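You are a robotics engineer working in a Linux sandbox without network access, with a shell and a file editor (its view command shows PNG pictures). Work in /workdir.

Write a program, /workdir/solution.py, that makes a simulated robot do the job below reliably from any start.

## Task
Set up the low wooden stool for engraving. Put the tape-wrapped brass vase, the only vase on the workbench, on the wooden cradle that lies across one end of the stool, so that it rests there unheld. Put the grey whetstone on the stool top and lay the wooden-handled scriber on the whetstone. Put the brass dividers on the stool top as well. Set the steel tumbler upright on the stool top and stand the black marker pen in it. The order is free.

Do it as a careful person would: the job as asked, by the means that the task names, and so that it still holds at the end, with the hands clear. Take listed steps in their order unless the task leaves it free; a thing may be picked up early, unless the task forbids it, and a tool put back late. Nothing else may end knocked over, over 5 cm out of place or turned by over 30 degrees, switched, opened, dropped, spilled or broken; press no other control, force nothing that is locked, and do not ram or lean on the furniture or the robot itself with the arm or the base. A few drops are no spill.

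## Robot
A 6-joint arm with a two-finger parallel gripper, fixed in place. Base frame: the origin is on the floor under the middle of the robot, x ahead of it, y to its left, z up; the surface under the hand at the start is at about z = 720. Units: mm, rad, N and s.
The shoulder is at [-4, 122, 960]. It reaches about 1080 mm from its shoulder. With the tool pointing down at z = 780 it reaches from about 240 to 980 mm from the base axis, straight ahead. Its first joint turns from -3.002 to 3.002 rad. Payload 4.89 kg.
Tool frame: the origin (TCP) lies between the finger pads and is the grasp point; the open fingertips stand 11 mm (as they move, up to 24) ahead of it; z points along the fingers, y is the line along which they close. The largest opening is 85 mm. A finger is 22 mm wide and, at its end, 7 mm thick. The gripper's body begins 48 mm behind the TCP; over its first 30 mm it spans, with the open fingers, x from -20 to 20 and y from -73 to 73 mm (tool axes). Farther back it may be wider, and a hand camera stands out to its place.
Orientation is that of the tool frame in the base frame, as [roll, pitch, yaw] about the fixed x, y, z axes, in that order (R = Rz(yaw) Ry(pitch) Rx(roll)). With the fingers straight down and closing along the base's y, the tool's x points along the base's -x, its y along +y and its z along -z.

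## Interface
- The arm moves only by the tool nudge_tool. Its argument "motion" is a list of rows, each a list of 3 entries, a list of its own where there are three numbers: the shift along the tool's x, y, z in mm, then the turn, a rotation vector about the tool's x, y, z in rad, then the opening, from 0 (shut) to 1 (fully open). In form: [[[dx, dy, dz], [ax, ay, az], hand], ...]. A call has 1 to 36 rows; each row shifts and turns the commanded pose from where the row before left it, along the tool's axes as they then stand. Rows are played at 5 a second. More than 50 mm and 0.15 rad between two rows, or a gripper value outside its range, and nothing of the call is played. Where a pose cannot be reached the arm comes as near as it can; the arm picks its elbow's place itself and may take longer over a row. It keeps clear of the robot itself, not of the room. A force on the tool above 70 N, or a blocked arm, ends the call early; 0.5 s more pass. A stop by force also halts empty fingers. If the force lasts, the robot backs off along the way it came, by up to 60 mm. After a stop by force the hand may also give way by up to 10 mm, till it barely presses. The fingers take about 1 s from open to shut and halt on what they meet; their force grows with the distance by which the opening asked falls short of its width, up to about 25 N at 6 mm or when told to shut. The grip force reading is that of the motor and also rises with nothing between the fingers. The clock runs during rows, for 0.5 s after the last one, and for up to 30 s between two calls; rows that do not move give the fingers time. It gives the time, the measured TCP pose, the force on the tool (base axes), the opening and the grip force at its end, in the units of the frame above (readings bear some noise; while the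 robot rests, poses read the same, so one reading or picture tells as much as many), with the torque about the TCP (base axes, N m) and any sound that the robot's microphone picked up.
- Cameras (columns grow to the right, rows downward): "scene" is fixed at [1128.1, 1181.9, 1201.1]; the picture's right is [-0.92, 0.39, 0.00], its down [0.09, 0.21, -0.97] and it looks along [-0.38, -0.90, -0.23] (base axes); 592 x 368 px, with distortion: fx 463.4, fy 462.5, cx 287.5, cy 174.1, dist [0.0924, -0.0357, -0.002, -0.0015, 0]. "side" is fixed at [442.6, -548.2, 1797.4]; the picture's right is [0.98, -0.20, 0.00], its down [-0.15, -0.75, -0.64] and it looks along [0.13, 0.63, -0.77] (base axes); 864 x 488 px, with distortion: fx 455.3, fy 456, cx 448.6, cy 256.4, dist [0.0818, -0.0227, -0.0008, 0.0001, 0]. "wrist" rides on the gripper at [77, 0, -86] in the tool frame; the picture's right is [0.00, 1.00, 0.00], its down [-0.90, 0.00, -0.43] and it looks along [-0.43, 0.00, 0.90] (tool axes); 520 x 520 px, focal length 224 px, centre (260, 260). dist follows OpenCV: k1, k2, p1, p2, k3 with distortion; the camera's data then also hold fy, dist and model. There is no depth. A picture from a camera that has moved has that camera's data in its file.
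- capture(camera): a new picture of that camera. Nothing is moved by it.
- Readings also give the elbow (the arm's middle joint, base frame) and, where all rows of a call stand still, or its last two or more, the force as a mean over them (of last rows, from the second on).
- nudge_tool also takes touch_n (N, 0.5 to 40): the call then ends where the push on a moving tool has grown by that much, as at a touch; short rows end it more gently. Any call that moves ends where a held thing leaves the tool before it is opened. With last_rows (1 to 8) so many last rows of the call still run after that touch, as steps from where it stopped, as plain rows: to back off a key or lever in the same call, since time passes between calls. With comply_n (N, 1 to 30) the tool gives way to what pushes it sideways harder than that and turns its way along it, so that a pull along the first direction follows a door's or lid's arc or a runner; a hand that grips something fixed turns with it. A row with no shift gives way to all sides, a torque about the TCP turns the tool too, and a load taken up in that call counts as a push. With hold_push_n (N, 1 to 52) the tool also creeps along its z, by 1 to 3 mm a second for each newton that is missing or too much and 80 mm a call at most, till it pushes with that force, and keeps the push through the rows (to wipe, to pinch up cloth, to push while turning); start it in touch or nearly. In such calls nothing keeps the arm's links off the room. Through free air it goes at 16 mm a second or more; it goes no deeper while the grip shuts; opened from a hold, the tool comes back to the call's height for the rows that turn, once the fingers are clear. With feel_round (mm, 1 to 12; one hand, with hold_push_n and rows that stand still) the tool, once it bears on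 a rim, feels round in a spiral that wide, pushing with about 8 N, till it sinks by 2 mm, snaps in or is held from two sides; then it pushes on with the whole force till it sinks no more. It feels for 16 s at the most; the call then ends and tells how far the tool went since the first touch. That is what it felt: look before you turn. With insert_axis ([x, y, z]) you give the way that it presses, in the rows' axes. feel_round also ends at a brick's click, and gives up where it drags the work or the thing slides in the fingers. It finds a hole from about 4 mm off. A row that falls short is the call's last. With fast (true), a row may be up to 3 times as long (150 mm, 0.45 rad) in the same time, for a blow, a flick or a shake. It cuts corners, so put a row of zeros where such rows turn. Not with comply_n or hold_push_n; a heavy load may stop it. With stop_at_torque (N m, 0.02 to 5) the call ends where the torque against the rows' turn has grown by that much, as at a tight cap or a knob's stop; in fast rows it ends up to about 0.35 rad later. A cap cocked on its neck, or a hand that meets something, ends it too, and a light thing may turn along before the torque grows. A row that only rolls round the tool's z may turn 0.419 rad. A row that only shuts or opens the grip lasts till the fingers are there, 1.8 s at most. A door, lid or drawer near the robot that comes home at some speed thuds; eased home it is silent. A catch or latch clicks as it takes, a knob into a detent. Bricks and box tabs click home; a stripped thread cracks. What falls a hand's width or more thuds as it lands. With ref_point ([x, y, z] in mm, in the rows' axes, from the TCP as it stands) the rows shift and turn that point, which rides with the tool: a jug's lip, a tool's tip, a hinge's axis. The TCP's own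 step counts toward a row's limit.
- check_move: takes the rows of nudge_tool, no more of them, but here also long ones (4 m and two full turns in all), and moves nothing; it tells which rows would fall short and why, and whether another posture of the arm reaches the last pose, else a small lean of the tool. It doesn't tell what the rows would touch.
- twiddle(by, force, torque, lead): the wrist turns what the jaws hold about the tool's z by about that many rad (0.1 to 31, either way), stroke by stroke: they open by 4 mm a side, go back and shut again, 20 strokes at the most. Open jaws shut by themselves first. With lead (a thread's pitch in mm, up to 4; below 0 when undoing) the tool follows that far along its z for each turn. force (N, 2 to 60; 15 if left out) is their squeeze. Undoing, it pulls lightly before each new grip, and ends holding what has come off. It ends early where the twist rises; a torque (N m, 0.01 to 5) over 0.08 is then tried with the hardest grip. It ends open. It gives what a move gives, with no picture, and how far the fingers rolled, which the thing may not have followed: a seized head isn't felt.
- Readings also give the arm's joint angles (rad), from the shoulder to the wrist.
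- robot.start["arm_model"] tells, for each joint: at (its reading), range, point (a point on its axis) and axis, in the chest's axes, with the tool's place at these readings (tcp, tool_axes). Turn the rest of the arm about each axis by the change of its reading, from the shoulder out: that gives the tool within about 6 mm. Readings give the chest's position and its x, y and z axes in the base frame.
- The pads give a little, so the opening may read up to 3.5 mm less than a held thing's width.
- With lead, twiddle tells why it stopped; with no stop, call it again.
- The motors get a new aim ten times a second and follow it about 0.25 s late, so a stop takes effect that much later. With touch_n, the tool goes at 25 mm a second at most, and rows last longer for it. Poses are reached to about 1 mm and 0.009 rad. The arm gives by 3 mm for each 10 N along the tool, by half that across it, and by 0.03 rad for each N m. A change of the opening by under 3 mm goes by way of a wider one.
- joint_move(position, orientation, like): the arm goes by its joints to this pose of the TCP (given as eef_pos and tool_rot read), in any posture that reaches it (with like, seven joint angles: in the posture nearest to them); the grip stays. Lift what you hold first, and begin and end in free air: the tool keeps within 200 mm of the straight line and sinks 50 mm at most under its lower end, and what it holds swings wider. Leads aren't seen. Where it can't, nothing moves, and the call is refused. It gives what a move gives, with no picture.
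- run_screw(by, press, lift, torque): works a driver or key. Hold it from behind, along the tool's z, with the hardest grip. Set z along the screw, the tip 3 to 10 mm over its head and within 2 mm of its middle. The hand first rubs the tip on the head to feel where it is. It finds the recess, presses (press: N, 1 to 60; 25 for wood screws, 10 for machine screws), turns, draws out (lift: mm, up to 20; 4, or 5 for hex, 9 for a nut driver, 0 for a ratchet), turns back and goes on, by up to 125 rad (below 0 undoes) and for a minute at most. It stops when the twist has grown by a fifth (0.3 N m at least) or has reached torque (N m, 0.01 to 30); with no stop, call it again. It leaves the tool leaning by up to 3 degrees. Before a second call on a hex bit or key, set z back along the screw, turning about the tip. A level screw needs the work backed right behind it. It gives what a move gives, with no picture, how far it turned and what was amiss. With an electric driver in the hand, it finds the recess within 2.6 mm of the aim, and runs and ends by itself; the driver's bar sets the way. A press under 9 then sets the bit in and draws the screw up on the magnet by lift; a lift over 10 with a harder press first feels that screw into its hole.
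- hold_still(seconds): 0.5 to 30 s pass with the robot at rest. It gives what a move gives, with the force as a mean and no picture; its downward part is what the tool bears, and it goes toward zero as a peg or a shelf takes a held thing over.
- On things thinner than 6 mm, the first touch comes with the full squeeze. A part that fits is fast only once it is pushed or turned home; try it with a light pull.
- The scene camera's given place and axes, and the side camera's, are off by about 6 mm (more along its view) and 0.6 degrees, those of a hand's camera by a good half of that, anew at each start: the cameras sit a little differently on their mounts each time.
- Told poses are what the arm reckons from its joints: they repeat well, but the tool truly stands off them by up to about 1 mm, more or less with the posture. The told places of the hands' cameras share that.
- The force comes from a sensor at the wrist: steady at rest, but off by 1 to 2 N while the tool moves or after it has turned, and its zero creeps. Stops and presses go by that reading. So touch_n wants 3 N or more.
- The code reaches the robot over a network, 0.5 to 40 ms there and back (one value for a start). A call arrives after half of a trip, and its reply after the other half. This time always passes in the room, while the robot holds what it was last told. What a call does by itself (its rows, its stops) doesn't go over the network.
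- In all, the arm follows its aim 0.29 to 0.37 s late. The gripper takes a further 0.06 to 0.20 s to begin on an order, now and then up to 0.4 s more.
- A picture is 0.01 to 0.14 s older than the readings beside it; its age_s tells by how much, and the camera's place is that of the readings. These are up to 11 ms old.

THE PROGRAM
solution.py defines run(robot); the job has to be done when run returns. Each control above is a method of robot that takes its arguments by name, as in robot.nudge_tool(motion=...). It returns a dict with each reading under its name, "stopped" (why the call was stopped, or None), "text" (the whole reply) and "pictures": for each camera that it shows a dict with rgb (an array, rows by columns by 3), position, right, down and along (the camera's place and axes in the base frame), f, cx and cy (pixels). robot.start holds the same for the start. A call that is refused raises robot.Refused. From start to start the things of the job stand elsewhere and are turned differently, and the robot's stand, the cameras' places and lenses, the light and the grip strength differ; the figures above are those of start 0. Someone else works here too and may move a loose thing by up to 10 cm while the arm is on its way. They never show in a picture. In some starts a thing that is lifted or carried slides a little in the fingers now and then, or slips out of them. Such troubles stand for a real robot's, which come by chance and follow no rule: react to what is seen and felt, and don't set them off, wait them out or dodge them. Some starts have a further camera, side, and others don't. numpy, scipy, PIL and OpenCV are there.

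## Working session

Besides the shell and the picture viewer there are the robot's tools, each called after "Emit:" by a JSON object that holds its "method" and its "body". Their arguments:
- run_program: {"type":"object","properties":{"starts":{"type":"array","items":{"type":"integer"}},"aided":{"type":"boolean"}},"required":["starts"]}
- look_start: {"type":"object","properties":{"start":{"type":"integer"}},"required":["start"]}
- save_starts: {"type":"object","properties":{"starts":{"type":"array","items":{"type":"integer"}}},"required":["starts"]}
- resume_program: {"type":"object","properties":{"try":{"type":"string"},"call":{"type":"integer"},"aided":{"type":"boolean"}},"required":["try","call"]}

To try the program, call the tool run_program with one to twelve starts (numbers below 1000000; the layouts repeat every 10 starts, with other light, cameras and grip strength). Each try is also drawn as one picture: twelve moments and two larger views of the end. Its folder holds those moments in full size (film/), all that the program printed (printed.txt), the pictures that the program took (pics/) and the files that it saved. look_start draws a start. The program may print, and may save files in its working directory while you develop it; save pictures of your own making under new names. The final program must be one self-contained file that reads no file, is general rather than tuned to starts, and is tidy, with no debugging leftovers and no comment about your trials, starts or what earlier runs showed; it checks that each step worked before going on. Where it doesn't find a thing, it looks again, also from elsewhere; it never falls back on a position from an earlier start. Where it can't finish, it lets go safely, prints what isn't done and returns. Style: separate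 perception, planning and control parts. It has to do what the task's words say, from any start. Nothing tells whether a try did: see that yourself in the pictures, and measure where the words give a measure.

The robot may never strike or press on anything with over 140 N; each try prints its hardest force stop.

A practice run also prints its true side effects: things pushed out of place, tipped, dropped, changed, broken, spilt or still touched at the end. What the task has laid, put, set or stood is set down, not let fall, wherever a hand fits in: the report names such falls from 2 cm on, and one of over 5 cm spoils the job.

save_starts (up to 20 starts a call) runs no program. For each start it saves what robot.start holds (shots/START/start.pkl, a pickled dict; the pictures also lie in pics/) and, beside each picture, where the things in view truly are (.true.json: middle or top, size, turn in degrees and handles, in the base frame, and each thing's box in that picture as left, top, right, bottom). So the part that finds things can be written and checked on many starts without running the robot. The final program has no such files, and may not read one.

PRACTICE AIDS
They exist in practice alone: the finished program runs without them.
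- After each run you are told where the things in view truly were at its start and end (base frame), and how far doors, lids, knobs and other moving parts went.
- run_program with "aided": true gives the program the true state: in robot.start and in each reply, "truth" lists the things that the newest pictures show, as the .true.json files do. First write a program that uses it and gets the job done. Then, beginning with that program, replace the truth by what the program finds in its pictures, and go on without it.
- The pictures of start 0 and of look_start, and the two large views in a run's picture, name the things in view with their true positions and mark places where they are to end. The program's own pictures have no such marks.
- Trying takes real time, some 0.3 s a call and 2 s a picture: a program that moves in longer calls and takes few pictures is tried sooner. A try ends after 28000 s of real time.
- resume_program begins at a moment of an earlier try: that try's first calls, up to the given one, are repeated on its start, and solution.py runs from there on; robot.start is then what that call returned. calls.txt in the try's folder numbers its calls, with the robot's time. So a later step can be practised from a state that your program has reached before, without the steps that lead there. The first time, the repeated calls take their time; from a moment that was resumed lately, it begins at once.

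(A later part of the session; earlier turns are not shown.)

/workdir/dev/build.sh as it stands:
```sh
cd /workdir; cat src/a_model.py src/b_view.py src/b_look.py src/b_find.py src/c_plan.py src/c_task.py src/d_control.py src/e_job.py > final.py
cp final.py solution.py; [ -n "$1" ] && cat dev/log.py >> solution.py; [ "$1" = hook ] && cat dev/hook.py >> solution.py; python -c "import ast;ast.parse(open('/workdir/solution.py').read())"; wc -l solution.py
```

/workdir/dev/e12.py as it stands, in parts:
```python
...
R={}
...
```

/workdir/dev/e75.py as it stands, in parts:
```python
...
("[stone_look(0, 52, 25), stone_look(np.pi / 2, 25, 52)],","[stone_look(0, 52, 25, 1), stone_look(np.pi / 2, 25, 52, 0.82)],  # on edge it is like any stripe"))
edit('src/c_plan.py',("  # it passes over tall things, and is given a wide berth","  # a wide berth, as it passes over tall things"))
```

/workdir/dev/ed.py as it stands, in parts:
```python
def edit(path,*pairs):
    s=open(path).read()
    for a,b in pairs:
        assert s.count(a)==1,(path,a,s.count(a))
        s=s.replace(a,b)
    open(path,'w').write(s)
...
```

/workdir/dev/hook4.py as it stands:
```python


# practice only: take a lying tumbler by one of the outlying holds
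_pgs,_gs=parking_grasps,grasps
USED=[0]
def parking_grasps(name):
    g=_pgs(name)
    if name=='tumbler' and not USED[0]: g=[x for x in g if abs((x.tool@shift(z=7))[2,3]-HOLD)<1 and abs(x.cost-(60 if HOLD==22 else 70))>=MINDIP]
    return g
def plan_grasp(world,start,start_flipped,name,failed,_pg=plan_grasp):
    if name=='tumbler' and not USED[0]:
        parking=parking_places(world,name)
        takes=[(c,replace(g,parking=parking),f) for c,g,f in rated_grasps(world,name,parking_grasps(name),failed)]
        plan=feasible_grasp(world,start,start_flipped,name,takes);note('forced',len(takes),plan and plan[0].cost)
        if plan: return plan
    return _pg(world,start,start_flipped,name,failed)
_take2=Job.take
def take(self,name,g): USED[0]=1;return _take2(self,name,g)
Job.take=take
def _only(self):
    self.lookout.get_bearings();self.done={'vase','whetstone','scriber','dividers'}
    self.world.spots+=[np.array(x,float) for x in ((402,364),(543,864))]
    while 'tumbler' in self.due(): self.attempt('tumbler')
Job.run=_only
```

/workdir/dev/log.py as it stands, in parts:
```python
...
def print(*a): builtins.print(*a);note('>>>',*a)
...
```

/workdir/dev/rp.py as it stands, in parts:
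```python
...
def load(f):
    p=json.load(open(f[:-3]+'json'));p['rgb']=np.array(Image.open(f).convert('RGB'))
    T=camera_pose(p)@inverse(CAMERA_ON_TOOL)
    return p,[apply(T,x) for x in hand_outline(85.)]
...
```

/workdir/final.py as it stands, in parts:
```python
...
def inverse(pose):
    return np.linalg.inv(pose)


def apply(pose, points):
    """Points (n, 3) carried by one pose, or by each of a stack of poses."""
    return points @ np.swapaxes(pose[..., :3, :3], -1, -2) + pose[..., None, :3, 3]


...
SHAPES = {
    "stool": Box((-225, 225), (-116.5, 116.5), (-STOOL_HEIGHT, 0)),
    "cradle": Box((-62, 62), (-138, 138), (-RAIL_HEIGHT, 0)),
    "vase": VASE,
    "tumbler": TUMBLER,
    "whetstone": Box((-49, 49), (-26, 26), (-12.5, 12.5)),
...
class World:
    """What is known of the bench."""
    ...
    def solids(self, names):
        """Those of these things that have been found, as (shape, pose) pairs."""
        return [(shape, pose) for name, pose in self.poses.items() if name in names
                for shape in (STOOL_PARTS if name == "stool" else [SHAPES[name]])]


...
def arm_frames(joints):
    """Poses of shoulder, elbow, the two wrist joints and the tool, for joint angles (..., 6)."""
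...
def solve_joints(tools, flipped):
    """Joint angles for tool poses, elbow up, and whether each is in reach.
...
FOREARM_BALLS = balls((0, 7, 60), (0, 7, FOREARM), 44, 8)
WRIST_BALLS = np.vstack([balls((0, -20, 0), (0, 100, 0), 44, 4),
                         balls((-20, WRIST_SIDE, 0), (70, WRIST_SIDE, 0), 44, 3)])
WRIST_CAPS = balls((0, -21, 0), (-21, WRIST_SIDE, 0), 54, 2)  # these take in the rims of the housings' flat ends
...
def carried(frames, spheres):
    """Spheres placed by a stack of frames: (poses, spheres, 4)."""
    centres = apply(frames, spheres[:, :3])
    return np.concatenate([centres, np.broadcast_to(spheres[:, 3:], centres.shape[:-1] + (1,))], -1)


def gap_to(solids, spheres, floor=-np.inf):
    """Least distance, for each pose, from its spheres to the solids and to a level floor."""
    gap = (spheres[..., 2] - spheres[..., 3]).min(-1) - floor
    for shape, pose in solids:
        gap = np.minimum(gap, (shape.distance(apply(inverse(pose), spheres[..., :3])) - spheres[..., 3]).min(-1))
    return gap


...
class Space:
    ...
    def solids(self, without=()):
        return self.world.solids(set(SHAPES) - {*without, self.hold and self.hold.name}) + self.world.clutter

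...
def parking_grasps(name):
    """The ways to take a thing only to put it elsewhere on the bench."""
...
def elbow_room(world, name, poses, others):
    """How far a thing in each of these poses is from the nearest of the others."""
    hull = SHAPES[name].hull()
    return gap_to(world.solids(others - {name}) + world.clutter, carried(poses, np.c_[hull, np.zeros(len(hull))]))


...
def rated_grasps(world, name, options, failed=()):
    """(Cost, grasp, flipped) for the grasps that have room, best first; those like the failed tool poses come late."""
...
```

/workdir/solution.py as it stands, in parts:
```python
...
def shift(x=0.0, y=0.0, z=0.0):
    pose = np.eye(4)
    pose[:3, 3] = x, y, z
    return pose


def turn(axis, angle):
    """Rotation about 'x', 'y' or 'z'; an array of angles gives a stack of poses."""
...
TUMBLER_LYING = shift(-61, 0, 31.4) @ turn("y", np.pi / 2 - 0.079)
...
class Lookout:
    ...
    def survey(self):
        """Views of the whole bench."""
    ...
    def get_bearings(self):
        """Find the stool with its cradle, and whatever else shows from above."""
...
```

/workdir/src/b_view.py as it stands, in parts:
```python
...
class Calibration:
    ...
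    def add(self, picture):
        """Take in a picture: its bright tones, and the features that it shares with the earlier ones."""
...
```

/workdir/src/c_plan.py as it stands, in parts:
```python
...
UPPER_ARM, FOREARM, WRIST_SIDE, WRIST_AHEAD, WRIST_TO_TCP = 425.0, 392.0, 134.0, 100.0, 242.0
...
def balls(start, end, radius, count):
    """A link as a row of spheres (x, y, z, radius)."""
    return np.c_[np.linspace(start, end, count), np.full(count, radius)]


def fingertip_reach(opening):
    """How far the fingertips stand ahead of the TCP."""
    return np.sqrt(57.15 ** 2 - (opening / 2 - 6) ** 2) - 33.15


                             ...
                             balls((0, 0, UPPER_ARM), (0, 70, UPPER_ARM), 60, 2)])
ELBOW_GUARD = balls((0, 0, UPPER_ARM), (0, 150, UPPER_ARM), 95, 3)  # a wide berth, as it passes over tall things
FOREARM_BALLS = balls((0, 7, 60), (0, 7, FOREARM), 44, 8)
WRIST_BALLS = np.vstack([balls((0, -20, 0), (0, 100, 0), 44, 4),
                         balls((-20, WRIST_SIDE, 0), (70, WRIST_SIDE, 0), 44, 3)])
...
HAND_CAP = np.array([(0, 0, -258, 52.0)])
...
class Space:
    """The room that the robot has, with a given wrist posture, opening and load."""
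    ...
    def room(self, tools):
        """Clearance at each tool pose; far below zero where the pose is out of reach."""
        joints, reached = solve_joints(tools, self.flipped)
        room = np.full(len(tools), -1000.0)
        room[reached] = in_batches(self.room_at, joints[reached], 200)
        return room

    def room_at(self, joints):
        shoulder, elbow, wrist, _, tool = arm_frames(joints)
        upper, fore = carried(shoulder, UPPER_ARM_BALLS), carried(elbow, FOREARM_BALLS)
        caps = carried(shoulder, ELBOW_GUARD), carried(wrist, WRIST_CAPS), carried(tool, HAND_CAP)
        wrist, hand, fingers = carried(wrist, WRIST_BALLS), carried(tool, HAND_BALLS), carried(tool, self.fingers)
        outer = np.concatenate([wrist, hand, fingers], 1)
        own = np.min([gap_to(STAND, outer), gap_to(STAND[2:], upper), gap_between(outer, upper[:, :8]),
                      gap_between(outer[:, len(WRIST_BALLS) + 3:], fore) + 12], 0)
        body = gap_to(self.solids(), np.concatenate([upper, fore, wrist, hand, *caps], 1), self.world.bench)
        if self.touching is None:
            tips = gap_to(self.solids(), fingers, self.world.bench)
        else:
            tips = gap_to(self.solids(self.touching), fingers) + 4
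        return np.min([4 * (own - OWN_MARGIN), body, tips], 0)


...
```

```bash
cd /workdir && python - <<'EOF'
s=open('dev/hook4.py').read()
s=s.replace("self.lookout.get_bearings();self.done","""w=self.world;F=shift(776,196,975)
    w.poses.update(stool=F,cradle=F@shift(152,9,38),vase=shift(930,204,1013),whetstone=shift(637,250,987.5),scriber=shift(635,248,1006),dividers=shift(693,129,979),pen=shift(369,473,727.5)@turn('z',-np.pi/2),tumbler=shift(721,478,720)@turn('z',-1.85)@TUMBLER_LYING)
    self.lookout.survey();self.done""")
open('dev/hook4.py','w').write(s)
EOF
bash dev/build.sh log && cat dev/hook4.py >> solution.py && echo "HOLD,MINDIP=22,0" >> solution.py
```

```text
1912 solution.py
```

Emit:
{"method": "resume_program", "body": {"try": "024_start41", "call": 125, "aided": true}}

```text
start 41: the program ran to its end; ended at 617 s after 125 calls; force stops 0; side effects: tumbler tipped; picture: runs/044_start41/film.png
truly, at the start (base frame, mm): tape-wrapped brass vase middle [417.0, 120.0, 856.0], turned -22.0 degrees; wooden vase cradle middle [949.0, 208.0, 994.0], turned 90.0 degrees; whetstone middle [402.0, 364.0, 732.0], turned -93.0 degrees; stool top top [710.0, 196.0, 975.0], turned 90.0 degrees; engraving scriber middle [803.0, 262.0, 980.0], turned -170.0 degrees; brass dividers middle [276.0, 237.0, 724.0], turned 3.0 degrees; steel tumbler middle [543.0, 864.0, 781.0], turned -92.0 degrees; marker pen middle [369.0, 473.0, 728.0], turned -180.0 degrees
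truly, at the end (base frame, mm): tape-wrapped brass vase middle [930.0, 205.0, 1149.0], turned -91.0 degrees; wooden vase cradle middle [949.0, 208.0, 994.0], turned 90.0 degrees; whetstone middle [636.0, 249.0, 987.0], turned -89.0 degrees; stool top top [710.0, 196.0, 975.0], turned 90.0 degrees; engraving scriber middle [635.0, 247.0, 1005.0], turned -179.0 degrees; brass dividers middle [693.0, 129.0, 979.0], turned 1.0 degrees; steel tumbler middle [584.0, 1090.0, 757.0], turned 6.0 degrees; marker pen middle [369.0, 473.0, 728.0], turned -180.0 degrees; kitchen scale tare button middle [483.0, 1216.0, 739.0], slid to -0.0 (shut 0.0, open 2.0); kitchen scale middle [570.0, 1270.0, 729.0], turned -90.0 degrees
truly, parts that move: dividers leg turns from 0 (shut) to 70 (open) degrees: -0 at the start, -0 to -0 on the way, 0 at the end; sliding cradle bar slides from 0 (shut) to 35 (open) mm: 0 at the start, 0 to 0 on the way, 0 at the end; foot end cradle nut turns from 0 (shut) to 10080 (open) degrees: -0 at the start, -0 to -0 on the way, 0 at the end; long silver key turns from -40 (shut) to 40 (open) degrees: 0 at the start, 0 to 0 on the way, 0 at the end; kitchen scale tare button slides from 0 (shut) to 2 (open) mm: -0 at the start, -0 to -0 on the way, -0 at the end
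LEANT ['the forearm leant on something, up to 60 N'] [0.6 1.  1.  2.3 1.9 2.4]
LEANT ['the forearm leant on something, up to 61 N'] [0.6 1.  1.1 2.3 1.9 2.4]
LEANT ['the forearm leant on something, up to 61 N'] [0.6 0.9 1.1 2.2 1.9 2.4]
tumbler: a move fell short
tumbler: put down elsewhere, to be taken anew
tumbler: it slipped out of the fingers
tumbler: it slipped out of the fingers
tumbler: it slipped out of the fingers
tumbler: it slipped out of the fingers
tumbler: no way to take the tumbler
tumbler: no way to take the tumbler
Not done: the tumbler is not on the stool; the pen is not in the tumbler
```

```bash
cd /workdir && cp dev/cand_039.py solution.py; cut -c1-190 runs/044_start41/out.txt
```

```text
== tumbler try 1 t339 real 58
    go 0 [737.2 494.4 905.9] z [ 0.  0. -1.]  t346 9s
    find tumbler pic12 n2 r168 score 0.42 [721.5 476.4 758.7] up 0.1 err [ 0.5 -1.6 -0.3] tilt 84 3s
forced 2 60
    go 0 [705.4 529.4 842.3] z [ 0.3 -0.2 -0.9]  t359 8s
    track tumbler pic13 n1 near 0.33 far 0.33 [719.8 479.1 758.7] up 0.1 err [-1.2  1.1 -0.3] tilt 84
    grasp cost 60 open 85.0 z [ 0.3 -0.2 -0.9] q [0.6 0.9 1.1 2.2 1.9 2.5] 13s
>>> LEANT ['the forearm leant on something, up to 60 N'] [0.6 1.  1.  2.3 1.9 2.4]
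    feel False off [ 0.7  4.8 13.6] F [0.1, -0.3, -0.7] w 85.2
>>> LEANT ['the forearm leant on something, up to 61 N'] [0.6 1.  1.1 2.3 1.9 2.4]
    grip 85.0 -> 85.2 at [731.6 519.7 775.8]
>>> LEANT ['the forearm leant on something, up to 61 N'] [0.6 0.9 1.1 2.2 1.9 2.4]
>>> tumbler: a move fell short
    feel False off [0. 0. 0.] F [-0.3, -0.1, 0.2] w 85.2
== tumbler try 2 t368 real 111
    find tumbler pic15 n2 r168 score 0.40 [722.5 476.6 756.2] up 0.1 err [ 1.5 -1.4 -2.8] tilt 84 2s
    go 0 [715.9 507.  839.7] z [ 0.  -0.4 -0.9]  t385 9s
    track tumbler pic16 n1 near 0.48 far 0.48 [722.2 476.9 761.2] up 0.1 err [ 1.2 -1.1  2.2] tilt 84
    grasp cost 90 open 85.0 z [ 0.  -0.4 -0.9] q [ 0.6  1.2  0.5  1.4  2.  -0.6] 16s
    feel False off [ 0.4 -0.   0.1] F [-0.3, 0.5, 0.0] w 85.2
    grip 0 -> 72.8 at [719.3 469.3 763.8]
    go 0 [723.3 485.2 832.5] z [ 0.6  0.1 -0.8] flip t409 26s
    feel False off [0.3 0.4 0.4] F [0.2, -0.1, -0.8] w 71.6
    feel True off [-0.7 -1.3 13. ] F [-0.2, 0.4, 0.7] w 71.6
    grip 85.0 -> 85.2 at [722.4 484.  763.7]
>>> tumbler: put down elsewhere, to be taken anew
== tumbler try 3 t419 real 201
    go 0 [733.5 496.3 907.3] z [ 0.   0.1 -1. ]  t429 13s
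      !! truth moved tumbler [721. 478. 759.] [715. 483. 758.] tilt 87
    find tumbler pic18 n2 r168 score 0.36 [716.  483.8 761.2] up 0.1 err [1.  0.8 3.2] tilt 87 2s
    track tumbler pic19 n1 near 0.34 far 0.34 [716.9 481.6 758.7] up 0.1 err [ 1.9 -1.4  0.7] tilt 87
    grasp cost 7 open 85.0 z [-0.2 -0.3 -1. ] q [0.5 1.1 0.5 1.4 1.7 2.6] 11s
    feel False off [-0.2 -0.3 -0.4] F [-0.6, -0.3, -0.5] w 85.2
    grip 0 -> 68.8 at [708.  469.9 762.5]
    play raised it slipped out of the fingers [715.  478.4 818.4] w 0.4
    play raised it slipped out of the fingers [715.  478.4 818.4] w 0.4
>>> tumbler: it slipped out of the fingers
    feel True off [ -5.9  -9.6 -80.1] F [-0.4, -0.3, 0.4] w 34.8
== tumbler try 4 t451 real 248
      !! truth moved tumbler [715. 483. 758.] [709. 487. 758.] tilt 87
    find tumbler pic21 n2 r325 score 0.40 [711.9 485.9 761.2] up 0.1 err [ 2.9 -1.1  3.2] tilt 87 3s
    find tumbler pic23 n2 r168 score 0.34 [712.9 489.8 756.2] up 0.1 err [ 3.9  2.8 -1.8] tilt 87 1s
    go 0 [714.  491.7 844.1] z [-0.2 -0.3 -1. ]  t476 10s
    track tumbler pic24 n1 near 0.41 far 0.41 [712.4 489.2 761.2] up 0.1 err [3.4 2.2 3.2] tilt 87
    grasp cost 7 open 85.0 z [-0.2 -0.3 -1. ] q [0.5 1.2 0.5 1.4 1.7 2.6] 14s
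    feel False off [ 0.9  0.3 -0.6] F [-0.7, -0.1, 0.1] w 85.2
    grip 0 -> 68.8 at [705.7 476.2 757.8]
    play raised it slipped out of the fingers [ 648.2  395.7 1100.8] w 0.0
    play raised it slipped out of the fingers [ 648.2  395.7 1100.8] w 0.0
    go raised it slipped out of the fingers [ 648.2  395.7 1100.8] w 0.0
>>> tumbler: it slipped out of the fingers
    feel False off [-0.3  0.5  0.6] F [0.6, -0.1, -0.2] w 40.0
== tumbler try 5 t496 real 318
      !! truth moved tumbler [709. 487. 758.] [601. 464. 759.] tilt 87
    find tumbler pic26 n2 r325 score 0.36 [601.3 463.9 756.2] up 0.1 err [ 0.3 -0.1 -2.8] tilt 87 3s
    find tumbler pic28 n2 r168 score 0.37 [600.3 465.  761.2] up 0.1 err [-0.7  1.   2.2] tilt 87 2s
    go 0 [574.7 480.  843.3] z [ 0.1 -0.4 -0.9]  t519 11s
    track tumbler pic29 n1 near 0.35 far 0.35 [601.9 465.2 761.2] up 0.1 err [0.9 1.2 2.2] tilt 87
    grasp cost 7 open 85.0 z [ 0.1 -0.4 -0.9] q [0.7 0.8 1.3 1.9 2.  2.8] 15s
    feel False off [0.8 0.2 1.5] F [-0.3, 0.3, 0.0] w 85.2
    grip 0 -> 68.0 at [593.1 451.1 763.3]
    play raised it slipped out of the fingers [582.7 467.  826.9] w 0.0
    play raised it slipped out of the fingers [582.7 467.  826.9] w 0.0
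    go raised it slipped out of the fingers [582.7 467.  826.9] w 0.0
>>> tumbler: it slipped out of the fingers
    feel False off [-1.5  0.3 -0.7] F [-0.3, -0.4, -0.2] w 40.0
== tumbler try 6 t536 real 388
    find tumbler pic31 n2 r325 score 0.43 [598.9 464.6 761.2] up 0.1 err [-1.1  1.6  3.2] tilt 87 2s
    find tumbler pic33 n2 r168 score 0.32 [606.4 464.4 756.2] up 0.1 err [ 6.4  1.4 -1.8] tilt 87 2s
    track tumbler pic34 n1 near 0.41 far 0.41 [601.7 463.2 758.7] up 0.1 err [1.7 0.2 0.7] tilt 87
    grasp cost 90 open 85.0 z [-0.1 -0.2 -1. ] q [ 0.6  0.9  1.   1.7  1.7 -0.5] 11s
    feel False off [0.  0.8 0.1] F [0.4, 0.0, 0.1] w 85.2
    grip 0 -> 75.1 at [611.6 476.9 764.4]
    play raised it slipped out of the fingers [530.9 824.8 986.5] w 0.0
    play raised it slipped out of the fingers [530.9 824.8 986.5] w 0.0
    go raised it slipped out of the fingers [530.9 824.8 986.5] w 0.0
>>> tumbler: it slipped out of the fingers
    feel False off [-0.2  0.4 -0.3] F [-0.2, -0.9, -1.1] w 40.0
== tumbler try 7 t582 real 472
    go 0 [ 518.2  770.1 1031.6] z [ 0.   0.2 -1. ]  t593 14s
      !! truth moved tumbler [600. 463. 758.] [ 584. 1090.  757.] tilt 86
    find tumbler pic36 n2 r325 score 0.33 [ 585.2 1088.7  756.2] up 0.1 err [ 1.2 -1.3 -0.8] tilt 86 2s
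    find tumbler pic38 n2 r168 score 0.36 [ 536.6 1052.6  756.2] up 0.1 err [-47.4 -37.4  -0.8] tilt 86 BAD 3s
>>> tumbler: no way to take the tumbler
    feel False off [0.  0.1 0.1] F [0.0, 0.0, -0.1] w 85.2
== tumbler try 8 t608 real 511
    find tumbler pic40 n2 r168 score 0.40 [ 584.8 1087.3  756.2] up 0.1 err [ 0.8 -2.7 -0.8] tilt 86 3s
>>> tumbler: no way to take the tumbler
    feel False off [ 0.3 -0.2 -0.2] F [0.0, -0.2, 0.1] w 85.2
>>> Not done: the tumbler is not on the stool; the pen is not in the tumbler
end real 526 t 616.8 {'stool': array([776., 196., 975.]), 'cradle': array([ 928.,  205., 1013.]), 'vase': array([ 930.,  204., 1149.]), 'whetstone': array([637. , 250. , 987.5]), 'scriber': 
```

View /workdir/runs/044_start41/film.png

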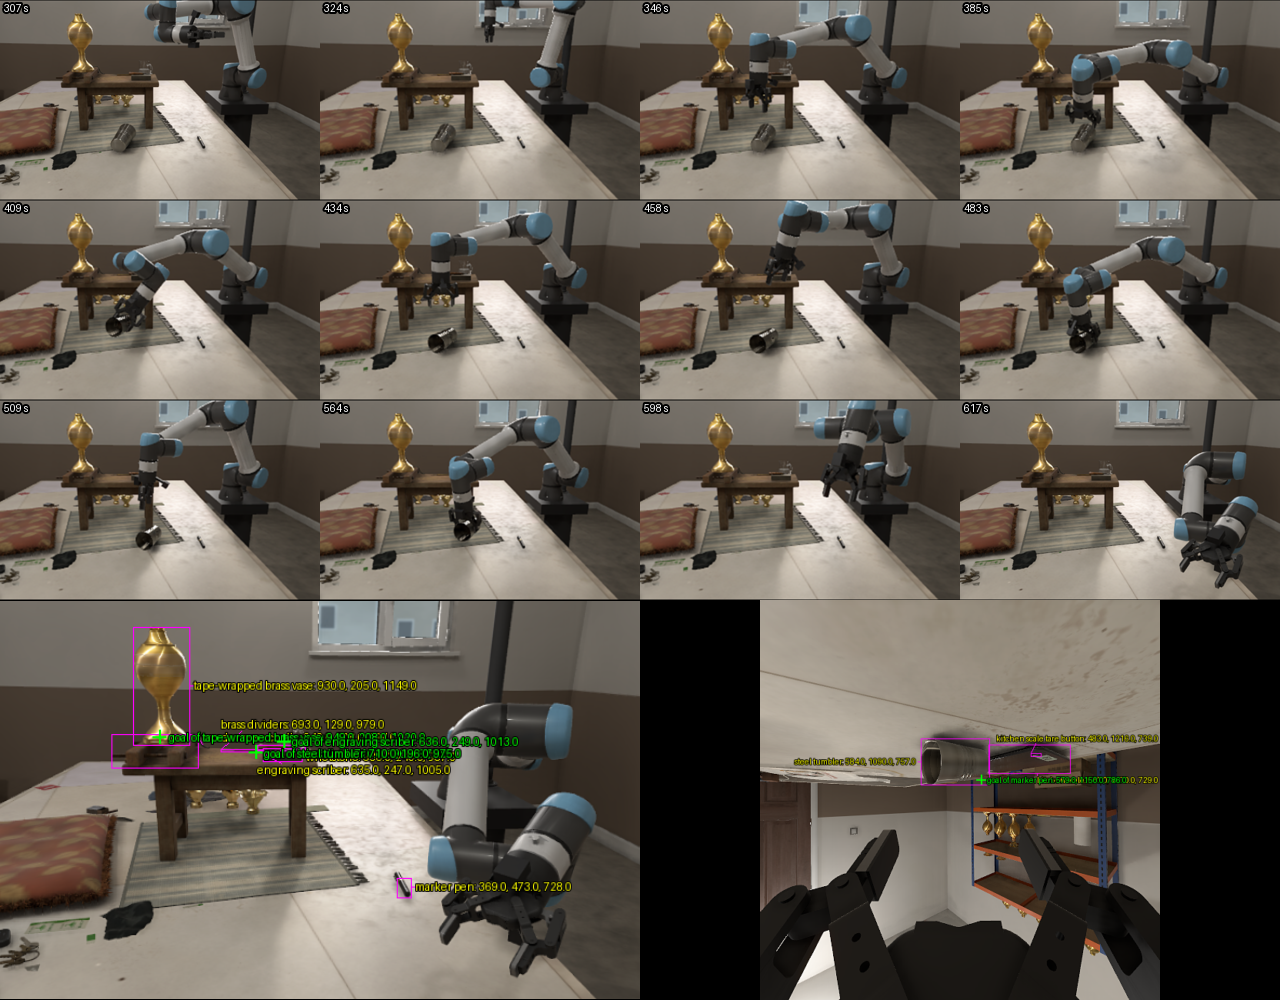

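```bash
cd /workdir && export OMP_NUM_THREADS=1 OPENBLAS_NUM_THREADS=1 && cat > dev/x44.py <<'EOF'
import sys,pickle
exec(open(sys.argv[1]).read())
np.set_printoptions(precision=1,suppress=True,linewidth=200)
LOG,_,_,poses=pickle.load(open('runs/044_start41/log2.pkl','rb'))
w=World();w.poses=poses;R=LOG[13]['tool'];print('ready',R[:3,3],R[:3,2],solve_joints(R,False)[0])
for label,p in(('ready',R[:3,3]),('contact',(731.6,519.7,775.8)),('goal',(730.9,514.9,762.2))):
    T=R.copy();T[:3,3]=p;q=solve_joints(T[None],False)[0];sh,el,wr,kn,tool=arm_frames(q)
    print(label,np.round(q,2).tolist(),'elbow',el[0,:3,3],'wrist',wr[0,:3,3])
    for nm,b in(('fore',carried(el,FOREARM_BALLS)),('wrist',carried(wr,WRIST_BALLS)),('caps',carried(wr,WRIST_CAPS))):
        for n in('stool','whetstone','scriber'):
            print('  ',nm,n,np.array([gap_to(w.solids([n]),b[:,k:k+1])[0] for k in range(b.shape[1])]))
    if label=='contact':
        for n,pts in(('stool edge',apply(w.poses['stool'],np.c_[np.linspace(-225,-50,8),np.full(8,116.5),np.zeros(8)])),('stone',apply(w.poses['whetstone'],np.array([[-49,26,12.5],[49,26,12.5],[-49,-26,12.5]])))):
            print(n,'in the forearm frame');print(apply(inverse(el[0]),pts))
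EOF
python dev/x44.py final.py; grep -l LEANT runs/*/printed.txt; grep -h LEANT runs/*/printed.txt | cut -c1-110 | sort | uniq -c | sort -rn | head -20
```

```text
ready [705.4 529.4 842.3] [ 0.3 -0.2 -0.9] [0.6 0.9 1.1 2.2 1.9 2.4]
ready [[0.62, 0.93, 1.07, 2.16, 1.89, 2.45]] elbow [ 337.4  196.6 1215. ] wrist [ 628.7  403.1 1053.3]
   fore stool [232.2 195.3 159.8 126.4  98.3  82.2  77.1  80.1]
   fore whetstone [239.4 200.3 161.8 127.1  99.7  84.6  86.2  99.1]
   fore scriber [218.9 179.8 143.7 113.7  93.9  88.8  99.  115.8]
   wrist stool [ 63.9  88.5 116.  145.2 159.6 185.5 212.1]
   wrist whetstone [ 79.  109.  140.  172.1 192.5 213.7 239.8]
   wrist scriber [ 94.6 126.  157.8 189.9 208.  232.  258.5]
   caps stool [ 53.4 149. ]
   caps whetstone [ 68.2 182.1]
   caps scriber [ 83.8 197.6]
contact [[0.59, 1.04, 1.04, 2.25, 1.88, 2.42]] elbow [ 364.8  203.3 1175.4] wrist [650.3 393.7 985.9]
   fore stool [181.4 141.8 103.4  67.1  38.1  26.   28.3  43.7]
   fore whetstone [190.6 149.4 108.4  71.6  45.4  40.3  56.8  79.5]
   fore scriber [169.9 128.7  90.9  61.   47.5  56.9  78.  101.7]
   wrist stool [ 21.4  54.4  87.5 120.7 137.9 162.9 188. ]
   wrist whetstone [ 57.   90.3 123.6 156.9 176.1 198.8 223.4]
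   wrist scriber [ 79.3 112.5 145.6 178.8 196.6 220.5 244.9]
   caps stool [ 10.6 127.3]
   caps whetstone [ 46.2 165.6]
   caps scriber [ 68.5 186.1]
stool edge in the forearm frame
[[  71.2  -12.4  285.5]
 [  61.2  -26.3  303.7]
 [  51.1  -40.2  321.9]
 [  41.1  -54.   340.1]
 [  31.   -67.9  358.3]
 [  21.   -81.8  376.5]
 [  10.9  -95.7  394.7]
 [   0.9 -109.5  413. ]]
stone in the forearm frame
[[  44.3  -63.3  282.6]
 [   4.8 -117.7  354. ]
 [  58.2 -106.6  257.4]]
goal [[0.58, 1.05, 1.06, 2.28, 1.88, 2.41]] elbow [ 367.4  203.  1171.9] wrist [648.9 388.9 972.1]
   fore stool [176.2 135.9  96.5  58.8  27.6  14.8  19.5  38.3]
   fore whetstone [185.9 144.2 102.6  64.8  37.6  33.4  52.3  74.8]
   fore scriber [165.1 123.5  84.8  54.1  40.6  51.7  73.8  99. ]
   wrist stool [ 15.7  49.1  82.5 115.9 133.4 157.8 182.4]
   wrist whetstone [ 52.3  85.6 119.  152.4 172.  194.3 218.7]
   wrist scriber [ 77.  109.7 142.6 175.6 193.8 216.9 240.7]
   caps stool [  4.9 122.8]
   caps whetstone [ 41.4 161.6]
   caps scriber [ 66.2 183.3]
runs/044_start41/printed.txt
      1 LEANT ['the forearm leant on something, up to 61 N'] [0.6 1.  1.1 2.3 1.9 2.4]
      1 LEANT ['the forearm leant on something, up to 61 N'] [0.6 0.9 1.1 2.2 1.9 2.4]
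      1 LEANT ['the forearm leant on something, up to 60 N'] [0.6 1.  1.  2.3 1.9 2.4]
```

```bash
cd /workdir && for f in $(grep -l "^case" runs/*/printed.txt); do echo $f; cat $f | cut -c1-100; done; grep -c "grip 0 ->" runs/03[4-6]*/out.txt
```

```text
runs/034_start100/printed.txt
case 0 a move fell short
case 0 [772. 630. 781.] 0 -63.0
case 1 [768. 470. 758.] 84 -93.0
case 2 it slipped out of the fingers
case 2 [ 523. 1075.  756.] 86 132.0
Not done: the vase is not on the cradle; the whetstone is not on the stool; the scriber is not on th
runs/034_start101/printed.txt
case 0 [663. 515. 756.] 86 21.0
case 1 [626. 422. 759.] 86 -3.0
case 2 [610. 466. 759.] 84 -132.0
case 3 [612. 440. 759.] 86 114.0
Not done: the vase is not on the cradle; the whetstone is not on the stool; the scriber is not on th
runs/034_start102/printed.txt
case 0 [352. 427. 761.] 86 93.0
case 1 [519. 609. 760.] 86 75.0
case 2 [563. 689. 759.] 86 3.0
case 3 a move fell short
case 3 [554. 677. 760.] 86 3.0
Not done: the vase is not on the cradle; the whetstone is not on the stool; the scriber is not on th
runs/034_start103/printed.txt
case 0 [579. 541. 756.] 86 -6.0
case 1 [ 655.  180. 1011.] 86 -147.0
case 2 [647. 504. 758.] 87 30.0
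case 3 [835. 532. 758.] 87 42.0
Not done: the vase is not on the cradle; the whetstone is not on the stool; the scriber is not on th
runs/034_start106/printed.txt
case 0 it slipped out of the fingers
case 0 [727. 495. 757.] 86 42.0
case 1 [832. 192. 758.] 87 66.0
case 2 it slipped out of the fingers
case 2 [824. 197. 758.] 87 66.0
case 3 [666.  58. 760.] 86 -177.0
Not done: the vase is not on the cradle; the whetstone is not on the stool; the scriber is not on th
runs/034_start107/printed.txt
case 0 [ 658.  176. 1011.] 86 39.0
case 1 [986. 559. 757.] 86 -63.0
Not done: the vase is not on the cradle; the whetstone is not on the stool; the scriber is not on th
runs/034_start108/printed.txt
case 0 [504. 316. 759.] 88 -111.0
case 1 [744. 587. 756.] 86 39.0
case 2 the hand met something on its way in
case 2 [744. 587. 756.] 86 36.0
case 3 the hand met something on its way in
case 3 [744. 587. 756.] 86 39.0
Not done: the vase is not on the cradle; the whetstone is not on the stool; the scriber is not on th
runs/034_start109/printed.txt
case 0 [ 733.  170. 1011.] 86 6.0
case 1 [ 677.  157. 1011.] 86 102.0
case 2 [ 709.  154. 1012.] 86 -3.0
case 3 it slipped out of the fingers
case 3 [ 712.  176. 1012.] 86 3.0
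Not done: the vase is not on the cradle; the whetstone is not on the stool; the scriber is not on th
runs/034_start100/out.txt:2
runs/034_start101/out.txt:4
runs/034_start102/out.txt:4
runs/034_start103/out.txt:4
runs/034_start104/out.txt:1
runs/034_start106/out.txt:4
runs/034_start107/out.txt:2
runs/034_start108/out.txt:2
runs/034_start109/out.txt:4
```

```bash
cd /workdir && export OMP_NUM_THREADS=1 OPENBLAS_NUM_THREADS=1 && cat > dev/e81.py <<'EOF'
from ed import *
edit('src/c_plan.py',
('''def fingertip_reach(opening):
''','''def beam(start, end, half_depth, half_width, count):
    """Spheres along the four edges of a link that is as bulky all along as the housings at its ends."""
    corners = itertools.product((21 - half_depth, half_depth - 21), (21 - half_width, half_width - 21), (0,))
    return np.vstack([balls(np.add(start, corner), np.add(end, corner), 30, count) for corner in corners])


def fingertip_reach(opening):
'''),
('''ELBOW_GUARD = balls((0, 0, UPPER_ARM), (0, 150, UPPER_ARM), 95, 3)  # a wide berth, as it passes over tall things
FOREARM_BALLS = balls((0, 7, 60), (0, 7, FOREARM), 44, 8)
''','''UPPER_ARM_GUARD = np.vstack([beam((0, 138, 150), (0, 138, UPPER_ARM - 60), 58, 62, 6),
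                             balls((0, 0, UPPER_ARM), (0, 150, UPPER_ARM), 95, 3)])  # a wide berth round the elbow
FOREARM_BALLS = balls((0, 7, 60), (0, 7, FOREARM), 44, 8)
FOREARM_GUARD = beam((0, 0, 90), (0, 0, FOREARM - 25), 48, 60, 8)
'''),
('''        caps = carried(shoulder, ELBOW_GUARD), carried(wrist, WRIST_CAPS), carried(tool, HAND_CAP)
''','''        guards = [carried(shoulder, UPPER_ARM_GUARD), carried(elbow, FOREARM_GUARD), carried(wrist, WRIST_CAPS),
                  carried(tool, HAND_CAP)]
'''),
('[upper, fore, wrist, hand, *caps]','[upper, fore, wrist, hand, *guards]'))
EOF
PYTHONPATH=dev python dev/e81.py && cat src/a_model.py src/b_view.py src/b_look.py src/b_find.py src/c_plan.py src/c_task.py src/d_control.py src/e_job.py > /tmp/f4.py && cat > dev/x44b.py <<'EOF'
import sys,pickle
exec(open(sys.argv[1]).read())
LOG,_,_,poses=pickle.load(open('runs/044_start41/log2.pkl','rb'))
w=World();w.poses={k:v for k,v in poses.items() if k!='tumbler'};R=LOG[13]['tool']
for label,p in(('contact',(731.6,519.7,775.8)),('goal',(730.9,514.9,762.2))):
    T=R.copy();T[:3,3]=p;print(label,Space(w,False,85,touching=()).room(T[None]))
# poses at which the grip was made without any lean
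for k,p in((16,(719.3,469.3,763.8)),(19,(708,469.9,762.5)),(24,(705.7,476.2,757.8)),(29,(593.1,451.1,763.3)),(34,(611.6,476.9,764.4))):
    T=LOG[k]['tool'].copy();T[:3,3]=p;print(k,Space(w,False,85,touching=()).room(T[None]))
EOF
python dev/x44b.py /tmp/f4.py; (timeout 560 python dev/cover3.py /tmp/f4.py 50 > /tmp/c_4.txt & timeout 560 python dev/fake.py /tmp/f4.py 0 15 > /tmp/fk_a.txt; wait); tail -1 /tmp/c_4.txt; paste /tmp/c_old.txt <(cut -d' ' -f8- /tmp/c_4.txt) | grep "ok.*NO\|NO.*ok"; cut -c1-200 /tmp/fk_a.txt
```

```text
contact [-8.95304752]
goal [-21.14009339]
16 [3.81268617]
19 [-4.47145359]
24 [-6.31641252]
29 [-5.71602518]
34 [4.93970115]
0.52
5 734 314 rel 168 h -86 n 0 NO 0s	n 1 ok cost 108 park True tilt 0.34 6s
29 837 520 rel 274 h -45 n 0 NO 0s	n 4 ok cost 108 park True tilt -0.17 9s
37 679 465 rel 219 h -97 n 2 ok cost 35 park True tilt -0.34 12s	n 0 NO 1s
0 OK  46s t296 slip tumbler k2 at [204. 754. 781.] h-40 | tumbler: it slipped out of the fingers | tumbler: put down elsewhere, to be taken anew
1 OK  16s t252 moved scriber [832. 214. 981.]
2 OK  25s t309 moved vase [635. -12. 856.] | slip tumbler k1 at [510. 528. 756.] h138 | tumbler: it slipped out of the fingers | tumbler grasp cost 89 | pen: put down elsewhere, to be taken anew
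3 OK  60s t320 moved vase [507. 172. 856.] | slip tumbler k2 at [ 45. 480. 781.] h-47 | tumbler: it slipped out of the fingers | tumbler: put down elsewhere, to be taken anew | pen: put down elsewhere
4 OK  18s t266 moved scriber [806. 344. 981.] | slip dividers k0 at [746. 193. 979.] h170 | dividers: it slipped out of the fingers
5 OK  58s t315 slip vase k1 at [ 409. -419.  778.] h134 | vase: it slipped out of the fingers | moved tumbler [594. 301. 781.] | pen: put down elsewhere, to be taken anew
6 FAIL 36s t278 moved vase [341. -13. 856.] | slip pen k0 at [700. 359. 728.] h55 | pen: it slipped out of the fingers | pen: no way to take the pen | Not done: the pen is not in the tumbler
7 OK  25s t241 
8 OK  34s t271 moved dividers [ 427. -181.  724.] | pen: put down elsewhere, to be taken anew
9 OK  88s t345 slip tumbler k2 at [ 863.  278. 1036.] h-177 | tumbler: it slipped out of the fingers | tumbler: put down elsewhere, to be taken anew | moved pen [443. 562. 728.]
10 OK  44s t308 moved whetstone [ 98. 463. 732.] | slip tumbler k1 at [502. 656. 756.] h54 | tumbler: it slipped out of the fingers | tumbler: put down elsewhere, to be taken anew | pen: put down else
11 OK  16s t267 slip dividers k0 at [679.  76. 724.] h33 | dividers: it slipped out of the fingers
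12 OK  15s t243 moved pen [287. 528. 728.]
13 OK  23s t289 slip vase k1 at [ 398. -349.  778.] h18 | vase: it slipped out of the fingers | moved pen [674. -22. 728.]
14 OK  17s t266 moved pen [472. 354. 728.] | slip pen k0 at [405. 353. 728.] h152 | pen: it slipped out of the fingers
```

```bash
cd /workdir && cmp solution.py dev/cand_039.py && echo "solution = cand_039"; diff <(cat src/a_model.py src/b_view.py src/b_look.py src/b_find.py src/c_plan.py src/c_task.py src/d_control.py src/e_job.py) dev/cand_039.py
```

```text
solution = cand_039
773,778d772
< def beam(start, end, half_depth, half_width, count):
<     """Spheres along the four edges of a link that is as bulky all along as the housings at its ends."""
<     corners = itertools.product((21 - half_depth, half_depth - 21), (21 - half_width, half_width - 21), (0,))
<     return np.vstack([balls(np.add(start, corner), np.add(end, corner), 30, count) for corner in corners])
< 
< 
805,806c799
< UPPER_ARM_GUARD = np.vstack([beam((0, 138, 150), (0, 138, UPPER_ARM - 60), 58, 62, 6),
<                              balls((0, 0, UPPER_ARM), (0, 150, UPPER_ARM), 95, 3)])  # a wide berth round the elbow
---
> ELBOW_GUARD = balls((0, 0, UPPER_ARM), (0, 150, UPPER_ARM), 95, 3)  # a wide berth, as it passes over tall things
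808d800
< FOREARM_GUARD = beam((0, 0, 90), (0, 0, FOREARM - 25), 48, 60, 8)
899,900c891
<         guards = [carried(shoulder, UPPER_ARM_GUARD), carried(elbow, FOREARM_GUARD), carried(wrist, WRIST_CAPS),
<                   carried(tool, HAND_CAP)]
---
>         caps = carried(shoulder, ELBOW_GUARD), carried(wrist, WRIST_CAPS), carried(tool, HAND_CAP)
905c896
<         body = gap_to(self.solids(), np.concatenate([upper, fore, wrist, hand, *guards], 1), self.world.bench)
---
>         body = gap_to(self.solids(), np.concatenate([upper, fore, wrist, hand, *caps], 1), self.world.bench)
1149,1152c1140,1142
<     width, opening = (30, 66) if name == "vase" else (70, FULL_OPENING)
<     holds = [(76, 0, 0)] if name == "vase" else [(50, 0, 0), (22, -7, 60), (72, -7, 70)]  # height, depth, cost
<     hands = [(from_the_side(height, dip, depth, camera_up), cost + abs(dip)) for height, depth, cost in holds
<              for dip in (0, 20, -20, 35, -35, 48, -48, 60, -60) for camera_up in (True, False)]
---
>     height, width, opening = (76, 30, 66) if name == "vase" else (50, 70, FULL_OPENING)
>     hands = [(from_the_side(height, dip, 0, camera_up), abs(dip))
>              for dip in (0, 20, -20, 35, -35, 48, -48) for camera_up in (True, False)]
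1764c1754
<         if distance(arm.tool, goal) > (14 if grasp.grounded or grasp.sideways else 6):
---
>         if distance(arm.tool, goal) > 14:
```

```bash
cd /workdir && export OMP_NUM_THREADS=1 OPENBLAS_NUM_THREADS=1 && cat > dev/e82.py <<'EOF'
from ed import *
edit('src/c_plan.py',
('''    corners = itertools.product((21 - half_depth, half_depth - 21), (21 - half_width, half_width - 21), (0,))
    return np.vstack([balls(np.add(start, corner), np.add(end, corner), 30, count) for corner in corners])
''','''    corners = itertools.product((20 - half_depth, half_depth - 20), (20 - half_width, half_width - 20), (0,))
    return np.vstack([balls(np.add(start, corner), np.add(end, corner), 26, count) for corner in corners])
'''),
('beam((0, 0, 90), (0, 0, FOREARM - 25), 48, 60, 8)','beam((0, 0, 120), (0, 0, FOREARM - 20), 45, 57, 10)'))
EOF
PYTHONPATH=dev python dev/e82.py && cat src/a_model.py src/b_view.py src/b_look.py src/b_find.py src/c_plan.py src/c_task.py src/d_control.py src/e_job.py > /tmp/f4.py && python dev/x44b.py /tmp/f4.py; (timeout 520 python dev/cover3.py /tmp/f4.py 50 > /tmp/c_4.txt & (python dev/fake.py dev/cand_039.py 6, 0; timeout 440 python dev/fake.py /tmp/f4.py 6,15,16,17,18,19,20,21,22,23 0) > /tmp/fk_a.txt; wait); tail -1 /tmp/c_4.txt; paste /tmp/c_old.txt <(cut -d' ' -f8- /tmp/c_4.txt) | grep "ok.*NO\|NO.*ok"; cut -c1-200 /tmp/fk_a.txt
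```

```text
contact [-2.25842854]
goal [-11.4402557]
16 [9.56862534]
19 [1.91009173]
24 [0.39147008]
29 [1.47593707]
34 [5.88963958]
0.54
5 734 314 rel 168 h -86 n 0 NO 0s	n 2 ok cost 108 park True tilt 0.17 8s
16 785 288 rel 142 h 121 n 7 NO 11s	n 3 ok cost 84 park False tilt -0.01 7s
29 837 520 rel 274 h -45 n 0 NO 0s	n 6 ok cost 108 park True tilt -0.17 13s
37 679 465 rel 219 h -97 n 2 ok cost 35 park True tilt -0.34 12s	n 0 NO 1s
6 FAIL 24s t279 moved vase [341. -13. 856.] | slip pen k0 at [700. 359. 728.] h55 | pen: it slipped out of the fingers | pen: no way to take the pen | Not done: the pen is not in the tumbler
6 FAIL 31s t278 moved vase [341. -13. 856.] | slip pen k0 at [700. 359. 728.] h55 | pen: it slipped out of the fingers | pen: no way to take the pen | Not done: the pen is not in the tumbler
15 OK  24s t289 slip vase k1 at [ 270. -349.  778.] h-12 | vase: it slipped out of the fingers | moved pen [659. 143. 728.]
16 OK  22s t288 moved tumbler [613. 707. 781.] | slip pen k0 at [381. 591. 728.] h-84 | pen: it slipped out of the fingers
17 OK  40s t293 moved vase [ 452. -394.  856.] | slip tumbler k1 at [746. 275. 756.] h-150 | tumbler: it slipped out of the fingers | pen: put down elsewhere, to be taken anew
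18 OK  39s t312 slip whetstone k1 at [ 492. -173.  746.] h-133 | whetstone: it slipped out of the fingers | whetstone: put down elsewhere, to be taken anew | moved tumbler [995.  23. 781.]
19 OK  20s t248 
20 OK  33s t263 moved vase [ 302. -247.  856.] | slip dividers k0 at [ 410. -174.  724.] h116 | dividers: it slipped out of the fingers
21 OK  21s t248 moved scriber [777.  37. 981.]
22 OK  33s t298 slip tumbler k1 at [ 28. 752. 756.] h141 | tumbler: it slipped out of the fingers | moved pen [ 93. 365. 728.] | pen: put down elsewhere, to be taken anew
23 OK  25s t305 moved whetstone [509. 133. 732.] | slip scriber k0 at [700. 168. 726.] h-1 | scriber: it slipped out of the fingers | scriber grasp cost 53
```

```bash
cd /workdir && export OMP_NUM_THREADS=1 OPENBLAS_NUM_THREADS=1 && cat > dev/cover4.py <<'EOF'
import sys,time,pickle
exec(open(sys.argv[1]).read())
np.set_printoptions(precision=2,suppress=True,linewidth=200)
w=World();F=shift(801,196,975);w.poses['stool']=F;w.poses['cradle']=F@shift(152,9,38)
w.poses['vase']=F@shift(152,9,38);w.poses['whetstone']=F@shift(-135,50,12.5);w.poses['scriber']=F@shift(-135,50,31);w.poses['dividers']=F@shift(-80,-72,4);w.poses['tumbler']=F@shift(-12,14)
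G=parking_grasps('pen');xs=range(480,900,55)
print('    ',*[f'{x:4d}' for x in xs])
for y in range(560,240,-40):
    row=[]
    for x in xs:
        r=[]
        for h in np.arange(8)*np.pi/8+(x+y)*.013:
            P=shift(x,y,727.5)@turn('z',h)
            if elbow_room(w,'pen',P[None],set(SHAPES))[0]<3: continue
            w.poses['pen']=P;r.append(bool(rated_grasps(w,'pen',G[::5]) or rated_grasps(w,'pen',G)))
        row.append(np.mean(r) if r else np.nan)
    print(f'{y:4d}',*[f'{v:4.1f}' for v in row],flush=True)
EOF
timeout 300 python dev/cover4.py /tmp/f4.py; for f in $(grep -l "pen: it slipped" runs/0[2-4]*/out.txt); do echo "## $f"; grep -B2 -A8 "pen: it slipped" $f | grep "go raised\|find pen" | cut -c1-120 | head -2; done
```

```text
      480  535  590  645  700  755  810  865
 560  1.0  1.0  1.0  1.0  1.0  0.5  0.4  0.1
 520  1.0  1.0  1.0  1.0  1.0  0.5  0.4  0.1
 480  1.0  1.0  1.0  1.0  1.0  0.4  0.2  0.1
 440  1.0  1.0  1.0  1.0  0.8  0.5  0.1  0.0
 400  1.0  1.0  1.0  0.9  0.6  0.4  0.0  0.0
 360  1.0  1.0  1.0  0.5  0.4  0.2  0.0  0.0
 320  1.0  1.0  0.6  0.8  0.3  0.1  0.0  0.0
 280  1.0  1.0  0.5  nan  0.0  0.0  0.0  0.0
## runs/020_start1/out.txt
    find pen pic57 n2 r325 score 0.58 [348.6 470.6 727.5] up 1.0 err [ 0.6 -4.4 -0.5] tilt 89 2s
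    find pen pic59 n2 r168 score 0.59 [348.1 467.5 727.5] up 1.0 err [ 0.1 -7.5 -0.5] tilt 89 1s
## runs/021_start32/out.txt
    go raised it slipped out of the fingers [ 437.5  381.1 1130.1] w 0.0
    find pen pic161 n2 r325 score 0.60 [379.1 418.8 732.5] up 1.0 err [-2.9  2.8  1.5] tilt 89 1s
## runs/021_start34/out.txt
    go raised it slipped out of the fingers [414.8 413.8 791.2] w 0.0
    find pen pic70 n2 r325 score 0.61 [449.4 457.5 727.5] up 1.0 err [ 1.4 -5.5 -0.5] tilt 89 2s
## runs/021_start36/out.txt
    go raised it slipped out of the fingers [ 825.8 -138.9 1251.4] w 0.0
    find pen pic91 n2 r325 score 0.21 [1079.3   56.8  727.5] up 1.0 err [ 230.3  199.8 -298.5] tilt 9 BAD 2s
## runs/021_start39/out.txt
    go raised it slipped out of the fingers [ 647.1  303.6 1151.6] w 0.0
    find pen pic62 n2 r325 score 0.43 [650.2 389.9 732.5] up 1.0 err [-0.8  3.9  1.5] tilt 89 1s
## runs/031_start51/out.txt
    find pen pic81 n2 r325 score 0.60 [372.6 462.6 730. ] up 1.0 err [-2.4 -4.4  2. ] tilt 89 2s
    find pen pic83 n2 r168 score 0.54 [373.9 458.8 727.5] up 1.0 err [-1.1 -8.2 -0.5] tilt 89 1s
```

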